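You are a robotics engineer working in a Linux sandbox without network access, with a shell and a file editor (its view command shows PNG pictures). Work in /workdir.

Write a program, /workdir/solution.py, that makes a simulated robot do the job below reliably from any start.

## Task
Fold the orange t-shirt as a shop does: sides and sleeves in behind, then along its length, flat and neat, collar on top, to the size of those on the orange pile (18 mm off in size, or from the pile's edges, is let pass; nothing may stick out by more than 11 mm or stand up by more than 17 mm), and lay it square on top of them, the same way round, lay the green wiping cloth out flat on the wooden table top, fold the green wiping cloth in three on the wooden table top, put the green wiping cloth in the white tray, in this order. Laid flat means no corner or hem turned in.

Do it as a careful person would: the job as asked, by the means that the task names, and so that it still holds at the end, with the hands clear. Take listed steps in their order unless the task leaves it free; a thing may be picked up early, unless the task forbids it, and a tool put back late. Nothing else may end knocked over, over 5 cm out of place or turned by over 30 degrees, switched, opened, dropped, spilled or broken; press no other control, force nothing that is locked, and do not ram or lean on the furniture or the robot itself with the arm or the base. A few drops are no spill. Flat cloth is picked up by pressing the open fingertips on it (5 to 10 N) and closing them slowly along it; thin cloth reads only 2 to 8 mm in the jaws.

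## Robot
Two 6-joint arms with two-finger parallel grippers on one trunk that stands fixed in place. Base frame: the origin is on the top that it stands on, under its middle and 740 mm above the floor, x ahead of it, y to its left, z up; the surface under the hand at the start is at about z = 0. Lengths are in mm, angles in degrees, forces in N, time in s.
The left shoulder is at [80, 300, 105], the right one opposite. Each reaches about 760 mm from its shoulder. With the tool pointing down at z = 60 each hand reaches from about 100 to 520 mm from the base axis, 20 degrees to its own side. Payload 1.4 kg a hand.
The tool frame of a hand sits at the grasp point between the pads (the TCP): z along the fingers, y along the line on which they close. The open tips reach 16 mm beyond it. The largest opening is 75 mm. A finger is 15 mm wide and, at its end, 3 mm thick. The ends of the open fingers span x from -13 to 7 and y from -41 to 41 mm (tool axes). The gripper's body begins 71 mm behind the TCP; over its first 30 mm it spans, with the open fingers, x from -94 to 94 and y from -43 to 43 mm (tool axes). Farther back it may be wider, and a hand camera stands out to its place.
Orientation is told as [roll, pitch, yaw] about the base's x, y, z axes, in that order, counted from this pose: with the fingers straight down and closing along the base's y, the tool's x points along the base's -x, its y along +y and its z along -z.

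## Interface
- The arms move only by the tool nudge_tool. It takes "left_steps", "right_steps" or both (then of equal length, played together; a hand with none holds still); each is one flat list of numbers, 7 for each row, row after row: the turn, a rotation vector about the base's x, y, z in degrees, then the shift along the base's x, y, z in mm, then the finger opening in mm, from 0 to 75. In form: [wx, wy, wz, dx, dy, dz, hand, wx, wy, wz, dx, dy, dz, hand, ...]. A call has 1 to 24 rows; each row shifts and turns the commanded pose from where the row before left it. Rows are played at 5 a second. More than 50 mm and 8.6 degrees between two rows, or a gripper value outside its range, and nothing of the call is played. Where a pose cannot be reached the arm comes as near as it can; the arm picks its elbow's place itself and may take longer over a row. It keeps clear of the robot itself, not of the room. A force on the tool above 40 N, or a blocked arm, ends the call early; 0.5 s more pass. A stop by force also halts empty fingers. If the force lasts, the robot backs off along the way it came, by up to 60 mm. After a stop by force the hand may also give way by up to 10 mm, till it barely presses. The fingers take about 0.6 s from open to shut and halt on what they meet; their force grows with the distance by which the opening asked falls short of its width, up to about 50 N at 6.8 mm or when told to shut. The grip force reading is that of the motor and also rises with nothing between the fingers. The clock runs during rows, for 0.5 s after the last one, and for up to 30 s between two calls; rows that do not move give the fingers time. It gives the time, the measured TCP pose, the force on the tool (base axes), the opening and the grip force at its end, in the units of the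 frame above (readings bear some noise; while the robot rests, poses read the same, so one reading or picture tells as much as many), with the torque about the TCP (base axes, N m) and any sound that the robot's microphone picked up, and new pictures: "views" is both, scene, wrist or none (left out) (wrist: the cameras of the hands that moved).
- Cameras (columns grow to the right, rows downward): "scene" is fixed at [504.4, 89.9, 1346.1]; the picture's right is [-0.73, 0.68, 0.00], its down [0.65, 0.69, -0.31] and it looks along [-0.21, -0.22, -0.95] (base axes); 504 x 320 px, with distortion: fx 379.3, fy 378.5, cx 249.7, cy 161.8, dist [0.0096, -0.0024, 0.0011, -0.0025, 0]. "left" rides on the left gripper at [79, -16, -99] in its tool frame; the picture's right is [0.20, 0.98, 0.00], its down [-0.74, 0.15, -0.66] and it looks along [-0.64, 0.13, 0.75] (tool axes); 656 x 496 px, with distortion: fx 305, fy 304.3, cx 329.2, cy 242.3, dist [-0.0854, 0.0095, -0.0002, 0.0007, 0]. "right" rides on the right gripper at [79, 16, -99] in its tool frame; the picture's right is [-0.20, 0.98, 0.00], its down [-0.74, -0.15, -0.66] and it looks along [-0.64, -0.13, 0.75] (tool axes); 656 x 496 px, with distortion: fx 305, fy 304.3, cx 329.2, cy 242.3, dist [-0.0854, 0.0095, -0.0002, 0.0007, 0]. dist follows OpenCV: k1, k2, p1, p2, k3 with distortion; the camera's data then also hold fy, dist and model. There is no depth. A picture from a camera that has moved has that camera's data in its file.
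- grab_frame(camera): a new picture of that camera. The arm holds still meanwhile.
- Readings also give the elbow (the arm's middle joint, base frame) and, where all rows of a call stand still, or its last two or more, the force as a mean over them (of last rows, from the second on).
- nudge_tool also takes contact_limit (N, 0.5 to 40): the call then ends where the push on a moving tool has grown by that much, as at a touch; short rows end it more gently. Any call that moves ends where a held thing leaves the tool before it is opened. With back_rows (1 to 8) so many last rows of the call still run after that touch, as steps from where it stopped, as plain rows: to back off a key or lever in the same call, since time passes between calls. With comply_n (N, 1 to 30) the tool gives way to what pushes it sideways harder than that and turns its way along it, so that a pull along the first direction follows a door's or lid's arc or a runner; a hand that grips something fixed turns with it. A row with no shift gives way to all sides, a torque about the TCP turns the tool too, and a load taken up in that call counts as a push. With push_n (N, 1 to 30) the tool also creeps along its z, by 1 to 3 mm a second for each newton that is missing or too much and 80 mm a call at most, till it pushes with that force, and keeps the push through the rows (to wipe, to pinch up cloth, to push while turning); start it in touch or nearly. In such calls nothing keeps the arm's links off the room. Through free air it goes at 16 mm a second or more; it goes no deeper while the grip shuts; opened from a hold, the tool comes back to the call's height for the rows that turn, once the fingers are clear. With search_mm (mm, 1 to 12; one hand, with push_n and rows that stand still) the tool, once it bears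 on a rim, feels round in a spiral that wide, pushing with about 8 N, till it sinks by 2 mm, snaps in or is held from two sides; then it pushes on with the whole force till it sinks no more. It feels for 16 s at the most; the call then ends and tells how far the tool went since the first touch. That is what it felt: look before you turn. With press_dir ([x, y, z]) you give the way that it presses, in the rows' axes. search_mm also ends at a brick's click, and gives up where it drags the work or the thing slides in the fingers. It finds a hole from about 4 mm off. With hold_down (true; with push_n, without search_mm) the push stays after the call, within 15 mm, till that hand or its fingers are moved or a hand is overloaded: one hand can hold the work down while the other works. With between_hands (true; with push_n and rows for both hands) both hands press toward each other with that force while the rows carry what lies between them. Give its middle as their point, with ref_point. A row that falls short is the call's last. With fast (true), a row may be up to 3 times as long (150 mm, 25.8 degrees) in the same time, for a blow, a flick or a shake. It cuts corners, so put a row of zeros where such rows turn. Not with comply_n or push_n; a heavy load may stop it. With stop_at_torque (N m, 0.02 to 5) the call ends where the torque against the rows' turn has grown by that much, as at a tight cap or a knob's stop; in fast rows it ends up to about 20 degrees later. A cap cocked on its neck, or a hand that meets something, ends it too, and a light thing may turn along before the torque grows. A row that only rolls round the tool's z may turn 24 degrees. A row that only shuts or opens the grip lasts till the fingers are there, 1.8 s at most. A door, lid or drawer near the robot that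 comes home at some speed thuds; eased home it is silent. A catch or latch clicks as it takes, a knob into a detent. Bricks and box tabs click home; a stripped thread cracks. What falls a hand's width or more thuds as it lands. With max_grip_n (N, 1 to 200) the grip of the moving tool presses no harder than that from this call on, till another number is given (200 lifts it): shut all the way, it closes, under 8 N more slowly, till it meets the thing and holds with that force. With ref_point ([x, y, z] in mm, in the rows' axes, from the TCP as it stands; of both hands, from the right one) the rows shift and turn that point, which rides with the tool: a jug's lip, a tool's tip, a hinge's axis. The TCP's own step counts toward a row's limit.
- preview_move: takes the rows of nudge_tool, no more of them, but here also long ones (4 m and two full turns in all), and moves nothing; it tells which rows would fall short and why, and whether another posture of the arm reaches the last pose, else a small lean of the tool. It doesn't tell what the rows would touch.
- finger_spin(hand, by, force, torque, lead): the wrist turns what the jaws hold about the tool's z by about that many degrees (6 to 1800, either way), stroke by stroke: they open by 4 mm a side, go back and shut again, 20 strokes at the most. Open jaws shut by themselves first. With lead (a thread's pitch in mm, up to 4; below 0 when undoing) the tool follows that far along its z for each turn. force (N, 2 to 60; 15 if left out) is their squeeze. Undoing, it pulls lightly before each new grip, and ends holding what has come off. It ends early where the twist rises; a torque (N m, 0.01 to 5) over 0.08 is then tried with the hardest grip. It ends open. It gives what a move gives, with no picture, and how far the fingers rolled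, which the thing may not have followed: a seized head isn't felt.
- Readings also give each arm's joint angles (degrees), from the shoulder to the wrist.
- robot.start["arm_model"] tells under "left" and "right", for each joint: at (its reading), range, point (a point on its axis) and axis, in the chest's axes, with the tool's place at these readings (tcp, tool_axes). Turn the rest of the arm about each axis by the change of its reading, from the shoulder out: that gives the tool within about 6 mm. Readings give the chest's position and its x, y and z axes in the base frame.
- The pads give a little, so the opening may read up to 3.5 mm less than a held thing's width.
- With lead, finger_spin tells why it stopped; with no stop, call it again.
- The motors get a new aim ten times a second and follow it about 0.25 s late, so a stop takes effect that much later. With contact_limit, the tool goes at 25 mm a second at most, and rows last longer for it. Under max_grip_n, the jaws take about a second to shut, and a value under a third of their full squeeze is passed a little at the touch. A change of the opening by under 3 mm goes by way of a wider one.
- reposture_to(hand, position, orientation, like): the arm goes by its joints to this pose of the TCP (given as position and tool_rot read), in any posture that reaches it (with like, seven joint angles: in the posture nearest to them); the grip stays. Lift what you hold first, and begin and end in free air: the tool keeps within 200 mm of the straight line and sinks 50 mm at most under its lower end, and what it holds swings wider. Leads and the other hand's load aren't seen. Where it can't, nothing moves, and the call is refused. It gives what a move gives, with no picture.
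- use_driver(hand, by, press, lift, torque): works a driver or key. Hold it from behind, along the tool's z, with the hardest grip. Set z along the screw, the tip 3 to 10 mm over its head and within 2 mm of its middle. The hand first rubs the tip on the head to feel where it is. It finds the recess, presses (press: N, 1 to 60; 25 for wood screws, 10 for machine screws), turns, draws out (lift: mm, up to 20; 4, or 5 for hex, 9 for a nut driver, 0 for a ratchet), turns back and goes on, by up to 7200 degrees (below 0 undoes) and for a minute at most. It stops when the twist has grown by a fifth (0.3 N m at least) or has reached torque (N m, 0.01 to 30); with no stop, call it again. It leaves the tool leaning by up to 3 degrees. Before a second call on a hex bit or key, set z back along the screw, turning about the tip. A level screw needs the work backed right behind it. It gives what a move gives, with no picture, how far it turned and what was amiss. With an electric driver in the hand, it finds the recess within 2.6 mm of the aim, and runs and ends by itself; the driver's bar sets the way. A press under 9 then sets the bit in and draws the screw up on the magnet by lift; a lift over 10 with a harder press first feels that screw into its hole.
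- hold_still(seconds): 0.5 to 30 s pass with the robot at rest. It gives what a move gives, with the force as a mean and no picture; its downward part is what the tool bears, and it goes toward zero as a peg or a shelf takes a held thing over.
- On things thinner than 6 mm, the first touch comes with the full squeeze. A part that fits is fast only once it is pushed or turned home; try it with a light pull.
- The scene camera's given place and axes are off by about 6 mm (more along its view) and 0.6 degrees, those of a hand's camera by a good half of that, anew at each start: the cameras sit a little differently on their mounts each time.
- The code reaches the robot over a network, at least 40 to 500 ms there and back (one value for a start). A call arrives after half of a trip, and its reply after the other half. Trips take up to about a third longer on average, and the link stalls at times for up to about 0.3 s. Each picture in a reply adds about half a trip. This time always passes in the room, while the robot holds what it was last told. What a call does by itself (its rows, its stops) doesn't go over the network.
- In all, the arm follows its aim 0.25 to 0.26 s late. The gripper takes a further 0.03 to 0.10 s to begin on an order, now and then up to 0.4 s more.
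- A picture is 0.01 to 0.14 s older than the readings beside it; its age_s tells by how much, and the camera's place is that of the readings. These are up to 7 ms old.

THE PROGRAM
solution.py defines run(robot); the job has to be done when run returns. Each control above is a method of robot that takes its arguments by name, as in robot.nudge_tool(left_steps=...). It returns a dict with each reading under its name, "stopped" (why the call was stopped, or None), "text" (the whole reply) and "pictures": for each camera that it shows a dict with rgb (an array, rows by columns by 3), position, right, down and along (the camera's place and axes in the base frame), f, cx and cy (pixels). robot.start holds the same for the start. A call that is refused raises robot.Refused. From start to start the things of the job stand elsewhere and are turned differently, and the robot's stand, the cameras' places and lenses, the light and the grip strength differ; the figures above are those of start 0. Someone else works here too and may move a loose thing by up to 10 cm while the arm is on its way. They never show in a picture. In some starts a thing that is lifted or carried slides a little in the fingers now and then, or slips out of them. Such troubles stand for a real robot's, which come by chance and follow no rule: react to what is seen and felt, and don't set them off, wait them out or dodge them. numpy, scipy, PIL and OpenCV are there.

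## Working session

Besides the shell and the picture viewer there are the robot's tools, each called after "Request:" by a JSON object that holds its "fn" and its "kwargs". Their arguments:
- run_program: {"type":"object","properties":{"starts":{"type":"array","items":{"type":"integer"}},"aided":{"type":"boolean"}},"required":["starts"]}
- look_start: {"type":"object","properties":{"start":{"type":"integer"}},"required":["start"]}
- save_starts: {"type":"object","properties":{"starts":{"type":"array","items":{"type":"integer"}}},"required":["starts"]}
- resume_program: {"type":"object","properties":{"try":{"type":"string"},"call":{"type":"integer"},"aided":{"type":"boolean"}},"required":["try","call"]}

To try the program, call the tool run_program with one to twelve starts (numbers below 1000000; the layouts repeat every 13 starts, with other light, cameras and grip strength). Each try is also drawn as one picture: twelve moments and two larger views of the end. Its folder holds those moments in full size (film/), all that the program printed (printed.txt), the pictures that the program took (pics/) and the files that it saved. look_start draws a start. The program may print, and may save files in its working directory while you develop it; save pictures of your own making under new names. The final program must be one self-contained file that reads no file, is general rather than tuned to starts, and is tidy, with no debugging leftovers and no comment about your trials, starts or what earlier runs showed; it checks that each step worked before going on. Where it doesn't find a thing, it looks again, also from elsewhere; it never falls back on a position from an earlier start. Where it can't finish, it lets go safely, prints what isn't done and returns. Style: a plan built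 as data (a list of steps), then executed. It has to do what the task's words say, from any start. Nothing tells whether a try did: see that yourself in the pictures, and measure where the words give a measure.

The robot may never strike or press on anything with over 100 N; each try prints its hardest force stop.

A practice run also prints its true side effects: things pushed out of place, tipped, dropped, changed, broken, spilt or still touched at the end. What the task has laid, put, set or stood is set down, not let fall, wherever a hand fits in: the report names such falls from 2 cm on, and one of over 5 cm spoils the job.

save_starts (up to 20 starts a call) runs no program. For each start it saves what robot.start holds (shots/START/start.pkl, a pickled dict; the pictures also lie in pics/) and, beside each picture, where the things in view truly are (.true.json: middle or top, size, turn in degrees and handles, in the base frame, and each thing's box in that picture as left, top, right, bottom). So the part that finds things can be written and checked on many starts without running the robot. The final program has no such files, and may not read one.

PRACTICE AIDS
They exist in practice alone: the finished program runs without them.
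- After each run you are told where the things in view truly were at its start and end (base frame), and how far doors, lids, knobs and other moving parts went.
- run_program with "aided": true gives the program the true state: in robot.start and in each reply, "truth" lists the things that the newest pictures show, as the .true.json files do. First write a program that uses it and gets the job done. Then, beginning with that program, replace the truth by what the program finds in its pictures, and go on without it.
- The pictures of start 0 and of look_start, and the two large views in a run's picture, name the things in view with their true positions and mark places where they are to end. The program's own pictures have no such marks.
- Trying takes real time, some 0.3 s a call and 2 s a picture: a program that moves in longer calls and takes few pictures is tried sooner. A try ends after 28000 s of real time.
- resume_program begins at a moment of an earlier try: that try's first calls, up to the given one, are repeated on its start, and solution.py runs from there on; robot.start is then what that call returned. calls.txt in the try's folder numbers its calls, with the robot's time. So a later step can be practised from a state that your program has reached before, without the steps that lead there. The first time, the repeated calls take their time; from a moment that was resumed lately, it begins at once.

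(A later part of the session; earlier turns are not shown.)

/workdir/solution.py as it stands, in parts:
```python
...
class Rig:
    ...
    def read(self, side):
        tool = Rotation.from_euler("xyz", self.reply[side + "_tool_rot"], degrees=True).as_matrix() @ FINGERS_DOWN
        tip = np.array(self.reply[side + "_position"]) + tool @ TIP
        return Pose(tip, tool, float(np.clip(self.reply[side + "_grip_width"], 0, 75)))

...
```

```bash
cd /workdir; ls; wc -l src/*.py solution.py; cat src/e10.py
```

```text
old
pics
runs
shots
solution.py
src
start0
tools
v
   162 src/a_kin.py
    61 src/b_cam.py
   197 src/c_rig.py
   257 src/d_see.py
    69 src/dev.py
    21 src/e10.py
    56 src/e2.py
    40 src/e3.py
    40 src/e4.py
    69 src/e5.py
    47 src/e6.py
    12 src/e7.py
    67 src/e8.py
    15 src/e9.py
   254 src/e_hand.py
   193 src/f_shirt.py
   293 src/g_green.py
    90 src/x1.py
   101 src/x2.py
  1507 solution.py
  3551 total
def run(robot):
    rig=begin(robot); n=which(robot); job=Job()
    V={1:((9,20),dict(),None,dict()),
       2:((14,26),dict(),None,dict(bite=28,back=26,spins=(0,-70))),
       3:((12,18),dict(),None,dict(bite=22,back=18,skew=-15,spins=(10,-45))),
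       5:((12,22),dict(final=376),True,dict(mode='fold',bite=30,back=24,spins=(-50,-62),tilts=(0,0),ways=(90,-130))),
       10:((16,22),dict(final=376),True,dict(mode='fold',bite=26,back=24,spins=(-40,-70),tilts=(0,0),ways=(90,-90))),
       7:((9,26),dict(final=376),True,dict(mode='one',bite=32,spins=(-55,-62),tilts=(0,0),ways=(0,0)))}
    W={0:dict(),4:dict(outside=22),6:dict(prefer='side',outside=22,spin=.5),8:dict(prefer='side',drop=20,force=9),
       9:dict(unpinch=True,roll=25),11:dict(inset=14,bite=26,outside=18,force=9,drop=20,spin=.5)}
    if n in V:
        a,c,d,e=V[n]
        for f,kw in [(fold_side,dict(sign=1,drop=a[0])),(fold_side,dict(sign=-1,drop=a[1])),(swing_strip,{}),(fold_length,{}),(turn_round,c)]+[(draw_near,dict(goal=(350 if n==7 else 385,0)))]*bool(d)+[(stack,e)]:
            if not attempt(rig,job,f,**kw): break
        rig.park(); report(rig,rig.look('scene'),'orange t-shirt',50)
    else:
        G.update(W[n]); find_shirt(rig,job,3); dump(rig); rig.obstacles[job.pile]=68; attempt(rig,job,lay_flat,1,rounds=5)
        if find_green(rig,job).area>.8*CLOTH_AREA:
            for f,kw in ((fold_third,dict(way=-1)),(fold_third,dict(way=1)),(into_tray,{})):
                if not attempt(rig,job,f,**kw): break
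            rig.park({'left':-60,'right':-85}); report(rig,rig.look('scene'),'green wiping cloth',10)
```

Request:
{"fn": "run_program", "kwargs": {"starts": [1,2,3,5,7,10,0,4,6,8,9,11], "aided": true}}

```text
start 1: the simulator could not run this start; take another

start 2: the simulator could not run this start; take another

start 3: the simulator could not run this start; take another

start 5: the simulator could not run this start; take another

start 7: the simulator could not run this start; take another

start 10: the simulator could not run this start; take another

start 0: the simulator could not run this start; take another

start 4: the simulator could not run this start; take another

start 6: the simulator could not run this start; take another

start 8: the simulator could not run this start; take another

start 9: the simulator could not run this start; take another

start 11: the simulator could not run this start; take another
```

```bash
cd /workdir; ls -lt runs | head -20; df -h . /tmp | cat; python -c "import ast;ast.parse(open('solution.py').read());print('ok')"; ls -la solution.py
```

```text
total 284
drwxr-xr-x 4 agent agent 4096 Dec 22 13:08 014_start5
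drwxr-xr-x 4 agent agent 4096 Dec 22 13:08 014_start1
drwxr-xr-x 4 agent agent 4096 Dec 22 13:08 014_start10
drwxr-xr-x 4 agent agent 4096 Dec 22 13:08 014_start2
drwxr-xr-x 4 agent agent 4096 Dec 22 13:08 014_start8
drwxr-xr-x 4 agent agent 4096 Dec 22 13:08 014_start6
drwxr-xr-x 4 agent agent 4096 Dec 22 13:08 014_start0
drwxr-xr-x 4 agent agent 4096 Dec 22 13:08 014_start7
drwxr-xr-x 4 agent agent 4096 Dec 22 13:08 014_start4
drwxr-xr-x 4 agent agent 4096 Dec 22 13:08 014_start11
drwxr-xr-x 4 agent agent 4096 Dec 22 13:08 014_start3
drwxr-xr-x 4 agent agent 4096 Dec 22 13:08 014_start9
drwxr-xr-x 2 agent agent 4096 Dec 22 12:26 013_start1
drwxr-xr-x 2 agent agent 4096 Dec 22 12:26 013_start2
drwxr-xr-x 2 agent agent 4096 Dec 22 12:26 013_start0
drwxr-xr-x 2 agent agent 4096 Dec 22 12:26 013_start11
drwxr-xr-x 2 agent agent 4096 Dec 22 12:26 013_start4
drwxr-xr-x 2 agent agent 4096 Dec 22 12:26 013_start6
drwxr-xr-x 2 agent agent 4096 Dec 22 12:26 013_start8
Filesystem      Size  Used Avail Use% Mounted on
/dev/vda        252G  2.4G   79G   3% /
/dev/vda        252G  2.4G   79G   3% /
ok
-rw-r--r-- 1 agent agent 78428 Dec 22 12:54 solution.py
```

Request:
{"fn": "look_start", "kwargs": {"start": 1}}

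```text
clock: 0.0
left_position: [398.5, 295.6, 117.5]
left_tool_rot: [-0.3, 0.1, 0.0]
left_force: [0.0, 0.4, 0.6]
left_wrist_torque: [0.0, 0.01, 0.0]
left_grip_width: 75.1
left_gripper_force: 0.0
left_joint angles: [0.5, 24.9, 0.0, 75.9, 79.3, 89.7, 0.5]
left_elbow: [192.8, 298.0, 346.6]
right_position: [396.2, -296.1, 124.5]
right_tool_rot: [0.3, 1.1, -0.2]
right_force: [0.0, 0.4, -0.1]
right_wrist_torque: [-0.03, 0.03, -0.04]
right_grip_width: 75.1
right_gripper_force: 0.0
right_joint angles: [0.4, 25.4, 0.0, 73.7, 81.9, 89.7, 0.6]
right_elbow: [192.3, -296.2, 346.7]
chest position: [-0.2, 0.0, 105.0]
chest axes: [[1.0, 0.0, 0.0], [0.0, 1.0, 0.0], [0.0, 0.0, 1.0]]
pictures: runs/015_start1/pics/000_scene.png, runs/015_start1/pics/000_right.png, runs/015_start1/pics/000_left.png
```

```bash
cd /workdir; for d in runs/014_start1 runs/014_start0 runs/014_start5; do ls -laR $d | head -40; done; tail -n 5 runs/014_start*/log.txt | cut -c1-200
```

```text
runs/014_start1:
total 6092
drwxr-xr-x  4 agent agent   4096 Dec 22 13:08 .
drwxr-xr-x 74 agent agent   4096 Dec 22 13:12 ..
drwxr-xr-x  2 agent agent   4096 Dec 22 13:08 .link
-rw-r--r--  1 agent agent 195832 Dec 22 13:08 log.pkl
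-rw-r--r--  1 agent agent   5633 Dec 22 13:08 log.txt
drwxr-xr-x  2 agent agent   4096 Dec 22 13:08 pics
-rw-r--r--  1 agent agent      0 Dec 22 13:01 printed.txt
-rw-r--r--  1 agent agent  78428 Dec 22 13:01 solution.py
-rw-r--r--  1 agent agent 362993 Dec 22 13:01 top_002_s.png
-rw-r--r--  1 agent agent 367676 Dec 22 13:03 top_021_s.png
-rw-r--r--  1 agent agent 371252 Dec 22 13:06 top_040_s.png
-rw-r--r--  1 agent agent 376336 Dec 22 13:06 top_044_s.png
-rw-r--r--  1 agent agent 376493 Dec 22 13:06 top_045_s.png
-rw-r--r--  1 agent agent 405075 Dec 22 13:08 top_059_land.png
-rw-r--r--  1 agent agent 365290 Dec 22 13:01 w_007_press.png
-rw-r--r--  1 agent agent 371950 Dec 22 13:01 w_009_shut.png
-rw-r--r--  1 agent agent 379859 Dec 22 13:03 w_019_after.png
-rw-r--r--  1 agent agent 363080 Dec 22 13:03 w_026_press.png
-rw-r--r--  1 agent agent 360563 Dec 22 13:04 w_028_shut.png
-rw-r--r--  1 agent agent 382376 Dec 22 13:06 w_038_after.png
-rw-r--r--  1 agent agent 362680 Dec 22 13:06 w_051_press.png
-rw-r--r--  1 agent agent 352226 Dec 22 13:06 w_052_press.png
-rw-r--r--  1 agent agent 361875 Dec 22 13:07 w_054_shut.png
-rw-r--r--  1 agent agent 349775 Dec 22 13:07 w_055_shut.png

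runs/014_start1/.link:
total 500
drwxr-xr-x 2 agent agent 4096 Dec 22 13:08 .
drwxr-xr-x 4 agent agent 4096 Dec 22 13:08 ..
-rw-r--r-- 1 agent agent 4182 Jan  1  1970 answer0
-rw-r--r-- 1 agent agent 3012 Jan  1  1970 answer1
-rw-r--r-- 1 agent agent 2869 Jan  1  1970 answer10
-rw-r--r-- 1 agent agent 2884 Jan  1  1970 answer11
-rw-r--r-- 1 agent agent 1357 Jan  1  1970 answer12
-rw-r--r-- 1 agent agent 2879 Jan  1  1970 answer13
-rw-r--r-- 1 agent agent 1358 Jan  1  1970 answer14
-rw-r--r-- 1 agent agent 2878 Jan  1  1970 answer15
-rw-r--r-- 1 agent agent 3040 Jan  1  1970 answer16
runs/014_start0:
total 8952
drwxr-xr-x  4 agent agent   4096 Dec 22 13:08 .
drwxr-xr-x 74 agent agent   4096 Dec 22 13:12 ..
drwxr-xr-x  2 agent agent   4096 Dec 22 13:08 .link
-rw-r--r--  1 agent agent 363966 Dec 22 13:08 log.pkl
-rw-r--r--  1 agent agent   8959 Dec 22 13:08 log.txt
drwxr-xr-x  2 agent agent   4096 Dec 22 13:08 pics
-rw-r--r--  1 agent agent      0 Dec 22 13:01 printed.txt
-rw-r--r--  1 agent agent  78428 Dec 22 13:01 solution.py
-rw-r--r--  1 agent agent 378347 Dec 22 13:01 top_002_s.png
-rw-r--r--  1 agent agent 370886 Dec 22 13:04 top_010_s.png
-rw-r--r--  1 agent agent 386915 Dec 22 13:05 top_023_s.png
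-rw-r--r--  1 agent agent 367853 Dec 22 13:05 top_030_s.png
-rw-r--r--  1 agent agent 366300 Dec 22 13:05 top_032_s.png
-rw-r--r--  1 agent agent 385992 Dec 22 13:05 top_045_s.png
-rw-r--r--  1 agent agent 367182 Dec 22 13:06 top_058_s.png
-rw-r--r--  1 agent agent 387372 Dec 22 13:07 top_071_s.png
-rw-r--r--  1 agent agent 367140 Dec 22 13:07 top_084_s.png
-rw-r--r--  1 agent agent 386716 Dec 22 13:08 top_097_s.png
-rw-r--r--  1 agent agent 341601 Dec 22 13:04 w_015_press.png
-rw-r--r--  1 agent agent 344902 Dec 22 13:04 w_017_shut.png
-rw-r--r--  1 agent agent 354550 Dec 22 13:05 w_037_press.png
-rw-r--r--  1 agent agent 346301 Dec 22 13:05 w_039_shut.png
-rw-r--r--  1 agent agent 345898 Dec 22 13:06 w_050_press.png
-rw-r--r--  1 agent agent 345712 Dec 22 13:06 w_052_shut.png
-rw-r--r--  1 agent agent 353455 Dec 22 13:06 w_063_press.png
-rw-r--r--  1 agent agent 343170 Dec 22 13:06 w_065_shut.png
-rw-r--r--  1 agent agent 348245 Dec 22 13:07 w_076_press.png
-rw-r--r--  1 agent agent 341326 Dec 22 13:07 w_078_shut.png
-rw-r--r--  1 agent agent 358495 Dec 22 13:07 w_089_press.png
-rw-r--r--  1 agent agent 346042 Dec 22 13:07 w_091_shut.png
-rw-r--r--  1 agent agent 353357 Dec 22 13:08 w_102_press.png
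-rw-r--r--  1 agent agent 349105 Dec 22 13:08 w_104_shut.png

runs/014_start0/.link:
total 864
drwxr-xr-x 2 agent agent 4096 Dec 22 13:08 .
drwxr-xr-x 4 agent agent 4096 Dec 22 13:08 ..
-rw-r--r-- 1 agent agent 4185 Jan  1  1970 answer0
runs/014_start5:
total 5408
drwxr-xr-x  4 agent agent   4096 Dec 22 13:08 .
drwxr-xr-x 74 agent agent   4096 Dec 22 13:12 ..
drwxr-xr-x  2 agent agent   4096 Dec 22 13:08 .link
-rw-r--r--  1 agent agent 174198 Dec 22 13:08 log.pkl
-rw-r--r--  1 agent agent   5061 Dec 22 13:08 log.txt
drwxr-xr-x  2 agent agent   4096 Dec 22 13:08 pics
-rw-r--r--  1 agent agent      0 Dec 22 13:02 printed.txt
-rw-r--r--  1 agent agent  78428 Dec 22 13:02 solution.py
-rw-r--r--  1 agent agent 351729 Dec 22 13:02 top_002_s.png
-rw-r--r--  1 agent agent 357989 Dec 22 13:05 top_021_s.png
-rw-r--r--  1 agent agent 360696 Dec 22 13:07 top_040_s.png
-rw-r--r--  1 agent agent 368114 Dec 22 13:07 top_044_s.png
-rw-r--r--  1 agent agent 367866 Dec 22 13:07 top_045_s.png
-rw-r--r--  1 agent agent 386009 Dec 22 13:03 w_007_press.png
-rw-r--r--  1 agent agent 379483 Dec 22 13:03 w_009_shut.png
-rw-r--r--  1 agent agent 393733 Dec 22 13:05 w_019_after.png
-rw-r--r--  1 agent agent 387455 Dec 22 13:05 w_026_press.png
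-rw-r--r--  1 agent agent 381155 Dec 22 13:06 w_028_shut.png
-rw-r--r--  1 agent agent 390157 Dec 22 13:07 w_038_after.png
-rw-r--r--  1 agent agent 366992 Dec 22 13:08 w_051_press.png
-rw-r--r--  1 agent agent 361091 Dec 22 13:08 w_052_press.png
-rw-r--r--  1 agent agent 370742 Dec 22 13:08 w_054_shut.png

runs/014_start5/.link:
total 456
drwxr-xr-x 2 agent agent 4096 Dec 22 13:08 .
drwxr-xr-x 4 agent agent 4096 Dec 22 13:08 ..
-rw-r--r-- 1 agent agent 4194 Jan  1  1970 answer0
-rw-r--r-- 1 agent agent 3015 Jan  1  1970 answer1
-rw-r--r-- 1 agent agent 2779 Jan  1  1970 answer10
-rw-r--r-- 1 agent agent 2798 Jan  1  1970 answer11
-rw-r--r-- 1 agent agent 1269 Jan  1  1970 answer12
-rw-r--r-- 1 agent agent 2802 Jan  1  1970 answer13
-rw-r--r-- 1 agent agent 1269 Jan  1  1970 answer14
-rw-r--r-- 1 agent agent 2799 Jan  1  1970 answer15
-rw-r--r-- 1 agent agent 2953 Jan  1  1970 answer16
-rw-r--r-- 1 agent agent 2805 Jan  1  1970 answer17
-rw-r--r-- 1 agent agent 2785 Jan  1  1970 answer18
==> runs/014_start0/log.txt <==
reg left [ 259.  -164.5   50.2] pred [-23.4  21.5] [-19.3  25.5  -4.3   1.2   0.8  -6.3] 1.0
edge left [ 240.9 -127.8] [ 242.8 -127.3] head -7 lean 24.0 normal 83
101 press    t=127.7 |l [ 257.9 -168.4   15.6] err[  2.6 -14.   29. ] rot[-4.4 -1.8 -0.2] F[-0.9  1.4  8.7] w27.6 
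103 shut     t=129.4 |l [ 256.2 -174.5   14.3] err[ 4.1 -8.5 32.8] rot[-4.  -1.5 -0.3] F[-1.3  3.   7.7] w0.2 
105 held     t=130.6 |l [ 258.8 -178.2   19. ] err[0.2 2.4 4.5] rot[-0.3  0.2 -0.1] F[-0.1 -1.8  0.2] w0.2 

==> runs/014_start1/log.txt <==
 53 shut     t=59.7 |l [ 196.9 -206.9   15.3] err[-0.1 -4.8 31.8] rot[-3.4  0.1 -0.1] F[-0.6  5.   5.6] w4.2 |r [ 266.9 -336.7    2.5] err[ 4.7 -5.6  5. ] rot[-1.2 -0.6  0.5] F[ 2.  -1.   4.8] w3.4 
 56 held     t=61.7 |l [ 201.1 -216.2   20.6] err[0.4 1.7 5.8] rot[-0.5 -0.1 -0. ] F[-2.2  4.3 -0.2] w2.7 |r [ 262.8 -334.8    6. ] err[-1.7 -2.  -4.7] rot[-0.6  0.4  0.1] F[ 0.9 -0.9 -0.4] w3.5 
jaws {'left': array([30. , 77.5]), 'right': array([ 35.1, -66.3])} 1.482669755913605 71.91253958497116
 57 carry    t=67.3 |l [610.  -75.2  44.3] err[-2.9 -4.1 13.6] rot[-0.1 -1.3 -0.7] F[-1.4  0.2  1.1] w2.7 |r [ 666.5 -203.8   38. ] err[-1.3 -1.9  9.3] rot[-0.3 -0.3 -0. ] F[0.9 0.2 0.6] w3.5 
 58 carry    t=68.2 |l [621.1 -75.1  51.8] err[-0.3 -8.4 21.1] rot[-1.5 -2.5 -0.9] F[-5.1  2.2  1.5] w2.7 |r [ 669.6 -202.3   33.4] err[ 0.6 -2.2  4.7] rot[-0.2 -0.3 -0. ] F[-4.8 -0.3 -0.4] w3.5 

==> runs/014_start10/log.txt <==
edge left [ 234.8 -162.8] None head 20 lean None normal 110
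reg right [ 274.2 -350.9   50.9] pred [30.7  9.7] [34.2  8.9 -1.3  0.1  0.1 -0.7] 1.0
edge right [ 302.3 -347.9] [ 309.5 -343.4] head 20 lean None normal -70
 50 press    t=66.3 |l [ 210.  -174.1    7.2] err[ 1.6 -5.  15.6] rot[-2.  -0.3  0.1] F[ 0.  -0.6  4.7] w30.4 |r [ 271.6 -345.8    1.9] err[ 2.5 -2.5  3.4] rot[-0.3 -0.7  0.1] F[ 0.7 -0.3  3.1] w29.9 
 53 shut     t=69.2 |l [ 213.2 -183.8    6.9] err[-0.2 -3.1 21.7] rot[-2.2 -0.2 -0.1] F[-0.8  3.7  4.5] w3.4 |r [ 267.9 -333.6    1.7] err[ 4.  -4.5  4.2] rot[-0.6 -0.7  0.3] F[ 1.5 -1.8  4.1] w4.1 

==> runs/014_start11/log.txt <==
edge left [ 365. -102.] [358.9 -92.3] head -8 lean 18.0 normal 82
 97 press    t=138.9 |l [377.4 -98.3   5.1] err[  8.9 -12.8  27.6] rot[-3.6 -2.8  0. ] F[ 3.3 -1.9  8. ] w44.0 
 99 shut     t=141.6 |l [ 375.4 -108.8    3.8] err[12.2 -4.5 34.2] rot[-2.9 -3.2 -0.1] F[-2.4  4.5  8.3] w1.5 
101 held     t=143.4 |l [ 378.3 -117.9   12. ] err[ 1.3  4.4 -2.7] rot[ 0.7  0.1 -0.2] F[ 2.  -3.1  0.5] w1.5 
102 carry    t=146.0 |l [ 224.9 -111.9  255. ] err[ 1.9 -0.8 -5. ] rot[ 1.   0.1 -0.1] F[ 2.3 -1.8  2.1] w1.5 |r [ 292.7 -467.2  258.7] err[ 0.3  1.4 -1.3] rot[ 0.   0.5 -0.2] F[0.3 0.5 1.1] w1.4 

==> runs/014_start2/log.txt <==
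 53 shut     t=58.8 |l [ 202.9 -231.2   12. ] err[-1.8 -6.  29.9] rot[-5.  -0.  -0.1] F[-1.8  3.3  4.1] w5.5 |r [ 263.  -337.2    2.8] err[ 5.1 -3.2  5.2] rot[-0.5 -0.7  0.1] F[ 1.6 -1.   5. ] w4.2 
 56 held     t=60.3 |l [ 205.7 -237.1   24.4] err[-0.7  4.3  9.1] rot[-1.3  0.  -0.1] F[ 0.8 -2.4  1.5] w5.4 |r [ 259.1 -335.8    6.9] err[-1.3 -0.6 -3.8] rot[0.  0.6 0.1] F[-1.1  0.2 -0.9] w4.2 
jaws {'left': array([30. , 72.3]), 'right': array([ 38.6, -58.2])} -0.03774231351529522 65.2595301859385
 57 carry    t=65.7 |l [ 620.4 -104.1   54.4] err[-8.3 -2.  23.6] rot[-2.  -1.4 -1.6] F[-2.   0.5  0.8] w4.9 |r [ 666.4 -214.    36.3] err[-3.   2.4  7.6] rot[ 0.2 -0.1  0.4] F[ 1.8 -0.2  0.3] w3.9 
 58 carry    t=66.6 |l [ 635.8 -102.4   53.4] err[-6.  -2.7 22.6] rot[-2.1 -1.9 -0.9] F[-1.2 -0.3  0.5] w4.8 |r [ 670.2 -214.6   35.4] err[-2.1  4.2  6.7] rot[ 0.2 -0.3  0.4] F[-1.4  0.5  0.1] w3.9 

==> runs/014_start3/log.txt <==
strip [ 173.8 -245.5] -0.2 498 196 near 159 far 729 [[96, 96, 96, 98, 100, 101, 103], [92, 96, 98, 98, 100, 101, 103]]
TRUTH 44 53.7 {'centre': [399.0, -220.0, 8.0], 'top_z': 43.0, 'own_corners': [[627.0, -94.0, 6.0], [657.0, -258.0, 7.0], [257.0, -223.0, 14.0], [300.0, -291.0, 21.0]], 'lies_open': 0.52, 'neck': [181.
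strip [ 183.4 -261.2] 12.1 498 199 near 187 far 666 [[96, 99, 96, 100, 103, 105, 104], [92, 96, 99, 101, 104, 104, 105]]
TRUTH 48 62.4 {'centre': [401.0, -216.0, 8.0], 'top_z': 43.0, 'own_corners': [[627.0, -95.0, 6.0], [657.0, -253.0, 7.0], [260.0, -221.0, 14.0], [303.0, -289.0, 21.0]], 'lies_open': 0.52, 'neck': [184.
strip [ 185.6 -259.6] 12.7 497 199 near 190 far 662 [[95, 98, 97, 100, 102, 105, 102], [93, 97, 99, 100, 103, 105, 107]]

==> runs/014_start4/log.txt <==
 59 held     t=85.6 |r [ 383.5 -162.3    5.8] err[-5.9  3.6 -6.3] rot[ 0.5  1.3 -0.2] F[-0.8  1.2 -0.1] w2.5 
 63 carry    t=93.5 |r [ 326.2 -476.1   19.1] err[-3.8  3.9  3.1] rot[-0.   0.4  0.9] F[-2.4  1.7 -0.1] w2.5 
TRUTH 64 93.5 {'centre': [340.0, -327.0, 8.0], 'top_z': 44.0, 'own_corners': [[288.0, -277.0, 1.0], [364.0, -173.0, 1.0], [425.0, -300.0, 1.0], [356.0, -461.0, 17.0]], 'lies_open': 0.39}
green [ 342.1 -297.9] 35188.0 [([390.0, -146.0], 112, 0.61), ([346.0, -141.0], 133, 0.0), ([298.0, -440.0], 139, 0.0), ([360.0, -468.0], 112, 0.64), ([418.0, -286.0], 113, 0.0)]
tail [ 384. -142.] 316

==> runs/014_start5/log.txt <==
edge left [ 223.9 -173.7] None head 20 lean None normal 110
reg right [ 272.7 -356.2   48.5] pred [13.6 10.5] [13.5 11.7 -3.3 -0.9  0.4 -1.9] 0.99
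edge right [ 288.3 -355.7] [ 291.1 -348.6] head 20 lean None normal -70
 50 press    t=62.8 |l [ 206.1 -190.4   11.8] err[0. 0. 0.] rot[0. 0. 0.] F[ 0.  -0.1  1.7] w30.2 |r [ 274.  -352.8    4. ] err[0. 0. 0.] rot[0. 0. 0.] F[0.3 1.  0.3] w30.3 stopped in row 2 (left hand
 53 shut     t=65.3 |l [ 207.4 -194.3    9.3] err[-0.3 -1.8 24.9] rot[-2.5 -0.3 -0.1] F[-0.4  3.4  5.4] w2.5 |r [ 274.2 -344.2    3. ] err[ 4.8 -4.8  5.7] rot[-0.7 -0.7  0.2] F[ 0.4 -1.2  5.6] w2.2 

==> runs/014_start6/log.txt <==
reg right [ 285.3 -208.7   46.1] pred [10.6  1.9] [11.5  1.7 -5.4  0.1  1.4 -0.3] 0.88
edge right [ 294.1 -210.4] [ 290.3 -213.4] head -54 lean 0.0 normal 216
 60 press    t=85.9 |l [430.8 -73.6   2. ] err[ 7.8 -9.9 17.1] rot[-2.4 -2.1  0. ] F[0.6 0.1 3.8] w49.7 |r [ 280.1 -217.4    1.1] err[1.4 2.7 4.5] rot[ 0.9 -0.7  0.1] F[-1.   0.3  3.1] w50.5 
 63 shut     t=89.2 |l [419.3 -83.1   2.5] err[18.3 -7.6 22.8] rot[-3.3 -3.6  0.3] F[ 2.8 -0.9  6. ] w0.0 |r [ 294.9 -207.9    0.7] err[-2.9 -1.2  6.1] rot[ 1.  -0.   0.3] F[-2.1 -1.9  6.1] w2.4 
 66 held     t=91.1 |l [412.7 -85.2   5.5] err[-0.   3.9 -9.1] rot[ 1.2  0.4 -0. ] F[ 0.  -0.1 -0.6] w0.0 |r [ 297.7 -202.5    5.3] err[-3.8 -3.9 -5.8] rot[-0.3  0.6  0.2] F[-0.1 -0.5 -1.3] w2.4 

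==> runs/014_start7/log.txt <==
packet [ 587.1 -169.1] 18.5 248 216
 65 above    t=74.0 |r [ 466.4 -208.6   45.5] err[-9.8 -3.6 -1.3] rot[0.4 0.3 0.3] F[-2.8  0.1  0.2] w39.9 
reg right [ 466.4 -208.6   45.5] pred [ 6.5 -0.5] [-5.5 -6.8 -4.3 -0.1 -0.3  3. ] 0.3
edge right [ 470.7 -208.1] [ 473.1 -207.4] head -69 lean None normal 199
 68 press    t=76.4 |r [ 491.  -198.4    2.7] err[ 3.3 -0.1 10.2] rot[ 0.8 -1.2  0. ] F[-2.1 -0.7  1.9] w39.9 

==> runs/014_start8/log.txt <==
129 above    t=167.1 |l [295.5 -73.4  50.5] err[ 0.6 -2.   3.4] rot[-0.4 -0.5  0.6] F[-1.7  4.4 -1.9] w28.0 |r [ 304.2 -402.3   49.4] err[ 1.3 -0.3  4.4] rot[-0.2 -1.   0.3] F[-1.3  0.   0.9] w27.8 
reg left [295.5 -73.4  50.5] pred [ 9. 16.] [ 6.6  6.1 -9.1  0.7  2.7 -1.7] 1.0
edge left [290.1 -54.8] [289.6 -58.3] head -95 lean 3.0 normal 175
reg right [ 304.2 -402.3   49.4] pred [-7.7  2.2] [-7.8  1.6 -1.8  0.  -0.1  0.3] 1.0
edge right [ 281.4 -399.3] [ 302.6 -398.8] head -92 lean 0.0 normal 178

==> runs/014_start9/log.txt <==
 80 carry    t=106.5 |r [ 327.1 -475.1   16.8] err[-2.9  4.9  0.8] rot[0.6 0.6 0.6] F[-0.6  1.3 -0.3] w2.3 
TRUTH 81 106.5 {'centre': [305.0, -302.0, 9.0], 'top_z': 32.0, 'own_corners': [[299.0, -120.0, 1.0], [251.0, -163.0, 3.0], [349.0, -480.0, 6.0], [399.0, -346.0, 7.0]], 'lies_open': 0.39}
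green [ 317.3 -298.4] 33616.0 [([359.0, -146.0], 111, 0.67), ([312.0, -124.0], 110, 0.24), ([237.0, -170.0], 101, 0.94), ([348.0, -484.0], 106, 0.96), ([398.0, -332.0], 125, 0.01)]
tail [ 310. -124.] 352
 82 free     t=114.2 |r [ 330.7 -514.4   67.3] err[ 0.7  1.6 -3.7] rot[ 0.4  0.2 -0.1] F[-0.9  0.5 -0.5] w22.6 
```

```bash
cd /workdir; cat src/g_green.py
```

```text
# --------------------------------------------------------- the green cloth

CLOTH_LONG, CLOTH_SHORT = 375.0, 245.0
CLOTH_AREA = CLOTH_LONG * CLOTH_SHORT
MAT = Frame((362.0, -205.0), 11.0)
TRAY_OUTLINE = ((90, 155), (-90, 155))
G = dict(inset=20.0, bite=28.0, outside=0.0, force=6.0, drop=10.0, prefer="diag", spin=1.0, roll=45.0, unpinch=False)


class Tip:
    """A convex point of an outline; `square` says from 0 to 1 how much it looks like one of the cloth's own corners."""

    def __init__(self, xy, normal, angle=90.0, square=1.0):
        self.xy, self.normal, self.angle, self.square = xy, normal, angle, square


def tips_of(patch):
    ring = ndimage.gaussian_filter1d(patch.outline, 1.2, axis=0, mode="wrap")
    run = np.r_[0, np.cumsum(np.linalg.norm(np.diff(ring, axis=0), axis=1))]

    def at(offset):
        return np.column_stack([np.interp(run + offset, run, ring[:, k], period=run[-1] + 2) for k in (0, 1)])

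    def angle(a, b):
        return np.degrees(np.arccos(np.clip((a * b).sum(1) / np.linalg.norm(a, axis=1) / np.linalg.norm(b, axis=1), -1, 1)))

    near, wide = angle(at(22) - ring, at(-22) - ring), angle(at(50) - at(10), at(-50) - at(-10))
    sharp = np.where(patch.distance((at(22) + at(-22)) / 2) < 0, near, 180)
    middle = (at(40) + at(-40)) / 2
    tips = []
    for k in np.nonzero((sharp < 145) & (sharp == ndimage.minimum_filter1d(sharp, 25, mode="wrap")))[0]:
        square = math.exp(-(max(wide[k] - 92, 0) / 20) ** 2 - (max(85 - wide[k], 0) / 50) ** 2 - (max(near[k] - 106, 0) / 10) ** 2)
        tips.append(Tip(ring[k], heading_of(ring[k] - middle[k]), near[k], square))
    return tips


def green_in(rig, picture):
    report(rig, picture, "green wiping cloth", 4)  #dev
    found = picture.patches("green", 3.0, 4000)
    check(found, "the green cloth is not in sight")
    log("green", found[0].centre, found[0].area, [(t.xy.round().tolist(), round(t.angle), round(t.square, 2)) for t in tips_of(found[0])])  #dev
    return found[0]


def find_green(rig, job):
    """Looks at the green cloth with the right arm swung away from it."""
    def aside():
        return job.green_at is None or job.green_at[1] < -470

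    for _ in range(2):
        was_aside = aside()
        rig.park({**PARKED, "right": 35.0} if was_aside else PARKED)
        cloth = green_in(rig, rig.look("scene"))
        job.green_at = cloth.centre
        if aside() == was_aside:
            break
    return cloth


def tip_grips(rig, side, tip, prefer=None, outside=None):
    """The pinches on a tip that the arm can make, as (cost, grip), cheapest first."""
    arm, found = rig.arms[side], []
    start = tip.xy - G["inset"] * along(tip.normal)
    radial = arm.outward(start)
    for heading in radial + np.arange(-112.5, 113, 7.5):
        skew = wrap(heading + 90 - tip.normal, 180)
        grip = Grip(start, tip.normal + skew, G["bite"], wrap(heading), at_tip(tip.xy, tip.normal, G["inset"]),
                    outside=G["outside"] if outside is None else outside)
        jaws = rig.offsets.to_arm(side, grip.jaws)
        if abs(skew) > 50 or np.linalg.norm(jaws - arm.base[:2]) < 140 + 50 * max(math.cos(math.radians(heading - radial)), 0):
            continue
        for grip.lean in np.arange(0, 40, 3.0):
            tool = tool_axes(heading, grip.lean)
            if all(room > 5 and abs(q[5]) < 114 for q, room in (arm.solve(at_height(jaws, z), tool) for z in (5, HOVER + 5))):
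                wish = skew if prefer is None else wrap(grip.normal - prefer)
                if rig.headroom(side, Pose(at_height(jaws + 12 * along(grip.normal), 0), tool)) > 8:
                    found.append((abs(wish) + 0.9 * grip.lean + 0.1 * abs(heading - radial), grip))
                break
    return sorted(found, key=lambda choice: choice[0])


def pair_grips(rig, tips, prefer, outside=None):
    """The best pinches on a tip for each hand that keep the arms apart, and their cost; (None, inf) if there are none."""
    choices = [[(cost, grip, rig.skeleton(side, Pose(at_height(grip.jaws, 20), tool_axes(grip.heading, grip.lean))))
                for cost, grip in tip_grips(rig, side, tips[side], prefer[side], outside)] for side in SIDES]
    for left, right in sorted(((a, b) for a in choices[0] for b in choices[1]), key=lambda pair: pair[0][0] + pair[1][0]):
        if spatial.distance.cdist(left[2], right[2]).min() > 128:
            return {"left": left[1], "right": right[1]}, left[0] + right[0]
    return None, math.inf


def best_pair(rig, cloth):
    """Grips on the two tips that most likely end one free edge, and that edge's length; None if no pair is promising."""
    tips, pairs = tips_of(cloth), []
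    for left, right in ((a, b) for a in tips for b in tips if a is not b):
        line = Frame(right.xy, heading_of(left.xy - right.xy))
        span, local = np.linalg.norm(left.xy - right.xy), line.local(cloth.outline)
        slant = wrap(line.heading - 90 - MAT.heading)
        edge = min((CLOTH_SHORT, CLOTH_LONG), key=lambda size: abs(span + 15 - size))
        if -110 < slant < 60 and -70 < span - edge < 18:
            overhang = min(local[:, 1].max(), -local[:, 1].min())
            hollow = cloth.distance(np.linspace(left.xy, right.xy, 9)).max()
            worth = (left.square + right.square + math.exp(-((span - edge + 8) / 30) ** 2) + 0.6 * (edge == CLOTH_SHORT)
                     - overhang / 50 - hollow / 50 - abs(slant) / 400)
            pairs.append((worth, left, right, edge, line.heading))
    for worth, left, right, edge, heading in sorted(pairs, key=lambda pair: -pair[0])[:4]:
        prefer = {"left": heading, "right": heading + 180} if G["prefer"] == "side" else dict.fromkeys(SIDES)
        grips, cost = pair_grips(rig, {"left": left, "right": right}, prefer)
        log("pair", left.xy, right.xy, edge, round(worth, 2), cost)  #dev
        if grips and worth > 1.0:
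            return grips, edge
    return None


def lay_by_two(rig, grips, way, depth, first, last, middle, width):
    """Lifts the cloth between both hands till it hangs free, then draws it out along the mat from `first` to `last`."""
    starts = {side: rig.aim[side].tip[:2] for side in SIDES}
    across, centre = starts["left"] - starts["right"], (starts["left"] + starts["right"]) / 2
    slant = wrap(heading_of(across) - 90 - MAT.heading)
    left, right = (grips[side].heading - slant - MAT.heading for side in SIDES)
    spins = {"left": np.clip(left, -100, -30) if way < 0 else np.clip(left, -10, 0),
             "right": np.clip(right, 50, 85) if grips["right"].heading > 10 else np.clip(right, -75, -60) if way < 0 else -30}

    def poses(centre, z, share, span):
        frame = Frame(centre, MAT.heading + slant * (1 - share))
        return {side: rig.tilted(side, frame.place(0, sign * span / 2), z,
                                 held_tool(side, frame.heading, (grips[side].heading - slant - MAT.heading) * (1 - share)
                                           + spins[side] * share, 10 * share), 0)
                for side, sign in HANDED.items()}

    top, held = rig.offsets.to_arm("right", MAT.place(first, middle)), np.linalg.norm(across)
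    rise = [poses(centre + (top - centre) * ease(t), 25 + (depth + 10) * min(1, 1.4 * t) ** 0.8, ease(t), held + (width - held) * t)
            for t in np.linspace(0, 1, 9)[1:]]
    carry(rig, {side: [row[side] for row in rise] for side in SIDES}, speed=300)
    snap(rig, "hang"); [wrist(rig, s, "hang") for s in SIDES]  #dev
    floor = G["drop"] + max(rig.contact(side, MAT.place(last, middle + sign * width / 2)) for side, sign in HANDED.items())
    fall = [poses(top + (last - first) * t * MAT.axes[0], floor + (depth + 12 - floor) * (1 - t) ** 1.1, 1, width)
            for t in np.linspace(0, 1, 11)[1:]]
    carry(rig, {side: [row[side] for row in fall] for side in SIDES}, speed=240)
    [wrist(rig, s, "laid") for s in SIDES]  #dev
    ways = {side: MAT.heading + 90 - way * (90 - 45 * sign) for side, sign in HANDED.items()}
    if G["unpinch"]:
        return unpinch(rig, ways)
    let_go(rig, ways)


def unpinch(rig, ways, opening=30.0):
    """Presses the fingers on the table and opens them there, the outer one drawing the tuck flat."""
    paths = {}
    for side, way in ways.items():
        here = rig.aim[side]
        heading = heading_of(here.tool[:2, 1]) - 90
        low = rig.pose(side, here.tip[:2], rig.contact(side, here.tip), heading, 0)
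        outer = low.tool[:, 1] * np.sign(low.tool[:2, 1] @ along(way))
        wide = low.shifted(outer * opening / 2, opening)
        paths[side] = [low, rig.pressing(side, low, 3.0), rig.pressing(side, wide, 3.0), wide.shifted(15 * UP), wide.shifted(60 * UP)]
    rig.move(paths, grip_speed=40, speed=120)
    show(rig, "free", ways)  #dev


def trail(rig, cloth, grip):
    """The right hand hangs the cloth from a grip and trails it over the table. Gives the cloth's tail end."""
    pinch(rig, cloth, {"right": grip}, G["force"], sure=False)
    length = math.hypot(CLOTH_LONG, CLOTH_SHORT)
    first, last = np.array([330.0, -50.0]), np.array([330.0, -480.0])
    rig.move({"right": [rig.pose("right", grip.pose.tip[:2], 120, grip.heading, 0)]}, speed=300)
    stop = rig.travel({"right": rig.pose("right", (grip.pose.tip[:2] + [420, -220]) / 2, length - 60, None, 0)})
    stop = stop or rig.travel({"right": rig.pose("right", first, length - 10, None, 0)})
    check(stop is None, stop)
    carry(rig, {"right": [rig.pose("right", first + (last - first) * t, 16 + (length - 26) * (1 - t) ** 1.2, None, 0)
                          for t in np.linspace(0, 1, 9)[1:]]}, speed=300)
    grip.heading = rig.arms["right"].outward(last)
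    kite = green_in(rig, rig.look("scene"))
    head = rig.read("right").tip[:2] + rig.offsets.at("right", last)[0]
    end = kite.outline[np.argmax(np.linalg.norm(kite.outline - head, axis=1))]
    behind = kite.points[np.linalg.norm(kite.points - end, axis=1) < 55].mean(axis=0)
    log("tail", end, round(np.linalg.norm(end - head)))  #dev
    return kite, head, Tip(end, heading_of(end - behind))


def open_up(rig, cloth):
    """Gets hold of two opposite corners, each the tail end of the trailed cloth, and lays it out hanging from that diagonal."""
    choices = [(tip, *options[0]) for tip in tips_of(cloth) if tip.xy[1] > -700
               for options in [tip_grips(rig, "right", tip, outside=18.0)] if options]
    check(choices, "no tip of the green cloth is within reach")
    grip = min(choices, key=lambda c: c[0].angle - 0.25 * np.linalg.norm(c[0].xy - cloth.centre) + 0.1 * c[1])[2]
    for again in (True, True, False):
        cloth, head, tail = trail(rig, cloth, grip)
        if np.linalg.norm(tail.xy - head) > 355 or not again:
            break
        let_go(rig, {"right": -90})
        options = tip_grips(rig, "right", tail)
        check(options, "the green cloth's tail is out of reach")
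        grip = options[0][1]
    options = tip_grips(rig, "left", tail)
    check(options, "the green cloth's tail is out of reach")
    other = options[0][1]
    pinch(rig, cloth, {"left": other}, G["force"])
    width = np.linalg.norm(other.jaws - head)
    lay_by_two(rig, {"left": other, "right": grip}, 1, 225, -130, 115, 105 - width / 2, width + 4)


def spread(rig, cloth, grips, edge):
    """Hangs the cloth from the two corners of one edge and draws it out flat."""
    pinch(rig, cloth, grips, G["force"])
    a, b = grips["left"].jaws, grips["right"].jaws
    way = -np.sign(Frame(b, heading_of(a - b) - 90).local(cloth.centre)[0])
    span, depth = np.linalg.norm(a - b), CLOTH_AREA / edge - 20
    first, last = (-145, depth - 122) if way > 0 else (depth - 105, -155)
    lay_by_two(rig, grips, way, depth, first, last, (CLOTH_SHORT - edge) / 2 - 15 * (way > 0), span + 4)


def lies_flat(cloth):
    frame, length, width = box_frame(cloth, MAT.heading)
    corners = np.array([frame.place(u * length / 2, v * width / 2) for u in (-1, 1) for v in (-1, 1)])
    log("flat?", frame.origin, round(frame.heading), round(length), round(width), round(cloth.area / CLOTH_AREA, 3), cloth.distance(corners))  #dev
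    return length > width + 60 and cloth.area > 0.95 * length * width and cloth.area > 0.93 * CLOTH_AREA and cloth.distance(corners).max() < 11


def lay_flat(rig, job, rounds=6):
    for _ in range(rounds):
        cloth = find_green(rig, job)
        if cloth.area > 0.8 * CLOTH_AREA and lies_flat(cloth):
            return
        pair = best_pair(rig, cloth) if cloth.area > 0.45 * CLOTH_AREA else None
        try:
            spread(rig, cloth, *pair) if pair else open_up(rig, cloth)
            job.green_at = MAT.origin
        except Setback as trouble:
            log("SETBACK", trouble)  #dev
            put_down(rig)
    raise Setback("the green cloth does not lie flat")


def end_grips(rig, frame, length, width, way, outside=None):
    """Grips on the two near corners (way -1) or far corners (way +1) of an oblong."""
    outward = frame.heading + 90 - 90 * way
    tips = {side: Tip(frame.place(way * length / 2, sign * width / 2), outward + 45 * way * sign) for side, sign in HANDED.items()}
    grips, _ = pair_grips(rig, tips, dict.fromkeys(SIDES, outward), outside)
    check(grips, "the corners of the green cloth are out of reach")
    return grips


def fold_third(rig, job, way):
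    """Folds the near third (way -1) over the middle one, or the far third (way +1) over both."""
    cloth = find_green(rig, job)
    frame, length, width = box_frame(cloth, MAT.heading)
    log("cloth", frame.origin, round(frame.heading), round(length), round(width))  #dev
    outward = frame.heading + 90 - 90 * way
    grips = end_grips(rig, frame, length, width, way)
    pinch(rig, cloth, grips, G["force"])
    line = frame.place(way * (length / 2 - (length / 3 - 2 if way < 0 else length / 2 - 1)), 0)
    shift = np.clip(MAT.origin[0] - frame.origin[0], -90, 0) * frame.axes[0] * (way < 0)
    hinge = at_height(along(outward - 90), 0)

    def pose(side, t):
        grip = grips[side]
        flap = (grip.jaws - line) @ along(outward)
        spin = -2 * G["spin"] * wrap(grip.normal - outward)
        tool = turn(hinge, G["roll"] * min(1, 1.5 * ease(t))) @ held_tool(side, frame.heading, grip.heading - frame.heading + spin * ease(t), 10 * t)
        xy = grip.pose.tip[:2] + shift - (2 * flap - 6) * ease(t) * along(outward)
        return rig.tilted(side, xy, rig.contact(side, xy) + 8 + 6 * t + 0.7 * flap * math.sin(math.pi * t), tool, 0)

    carry(rig, {side: [pose(side, t) for t in np.linspace(0, 1, 12)] for side in SIDES}, speed=150)
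    settle(rig, {side: pose(side, 1) for side in SIDES})
    [wrist(rig, s, "laid") for s in SIDES]  #dev
    let_go(rig, dict.fromkeys(SIDES, outward + 180), 20, 45)


def find_tray(rig, picture):
    tray, xy = Block("white", TRAY_OUTLINE, 0.0, 25.0), TABLE.points()
    white = picture.mapped(picture.score["white"] > 0, 20)
    reach = np.linalg.norm(xy - rig.arms["left"].base[:2], axis=2)
    share = tray.search(white & (xy[..., 0] > 90) & (xy[..., 1] < 440) & (reach < 600), picture.mapped(picture.wood, 20) & ~white, np.arange(-44, 45, 4))
    check(share > 0.35, "the tray is not in sight")
    align(tray, [Sighting(picture, "white")])
    return tray


def into_tray(rig, job):
    cloth = find_green(rig, job)
    frame, length, width = box_frame(cloth, MAT.heading)
    log("cloth", frame.origin, round(frame.heading), round(length), round(width))  #dev
    tray = find_tray(rig, rig.look("scene"))
    inward = np.clip((tray.frame.place(-60, 100)[1] - 325) / 2, 0, 20)
    berth = Berth(tray, 4.0, 25, {"left": -80, "right": 80}, {"left": -inward, "right": 10 + inward}, -8)
    grips = end_grips(rig, frame, length, width, 1, 22)
    berth.survey(rig, 30, 100)
    pinch(rig, cloth, grips, G["force"])
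    hand_over(rig, grips, frame, length, berth, 10, 0, 12)
    let_go(rig, dict.fromkeys(SIDES, berth.block.frame.heading), 20, 10)
```

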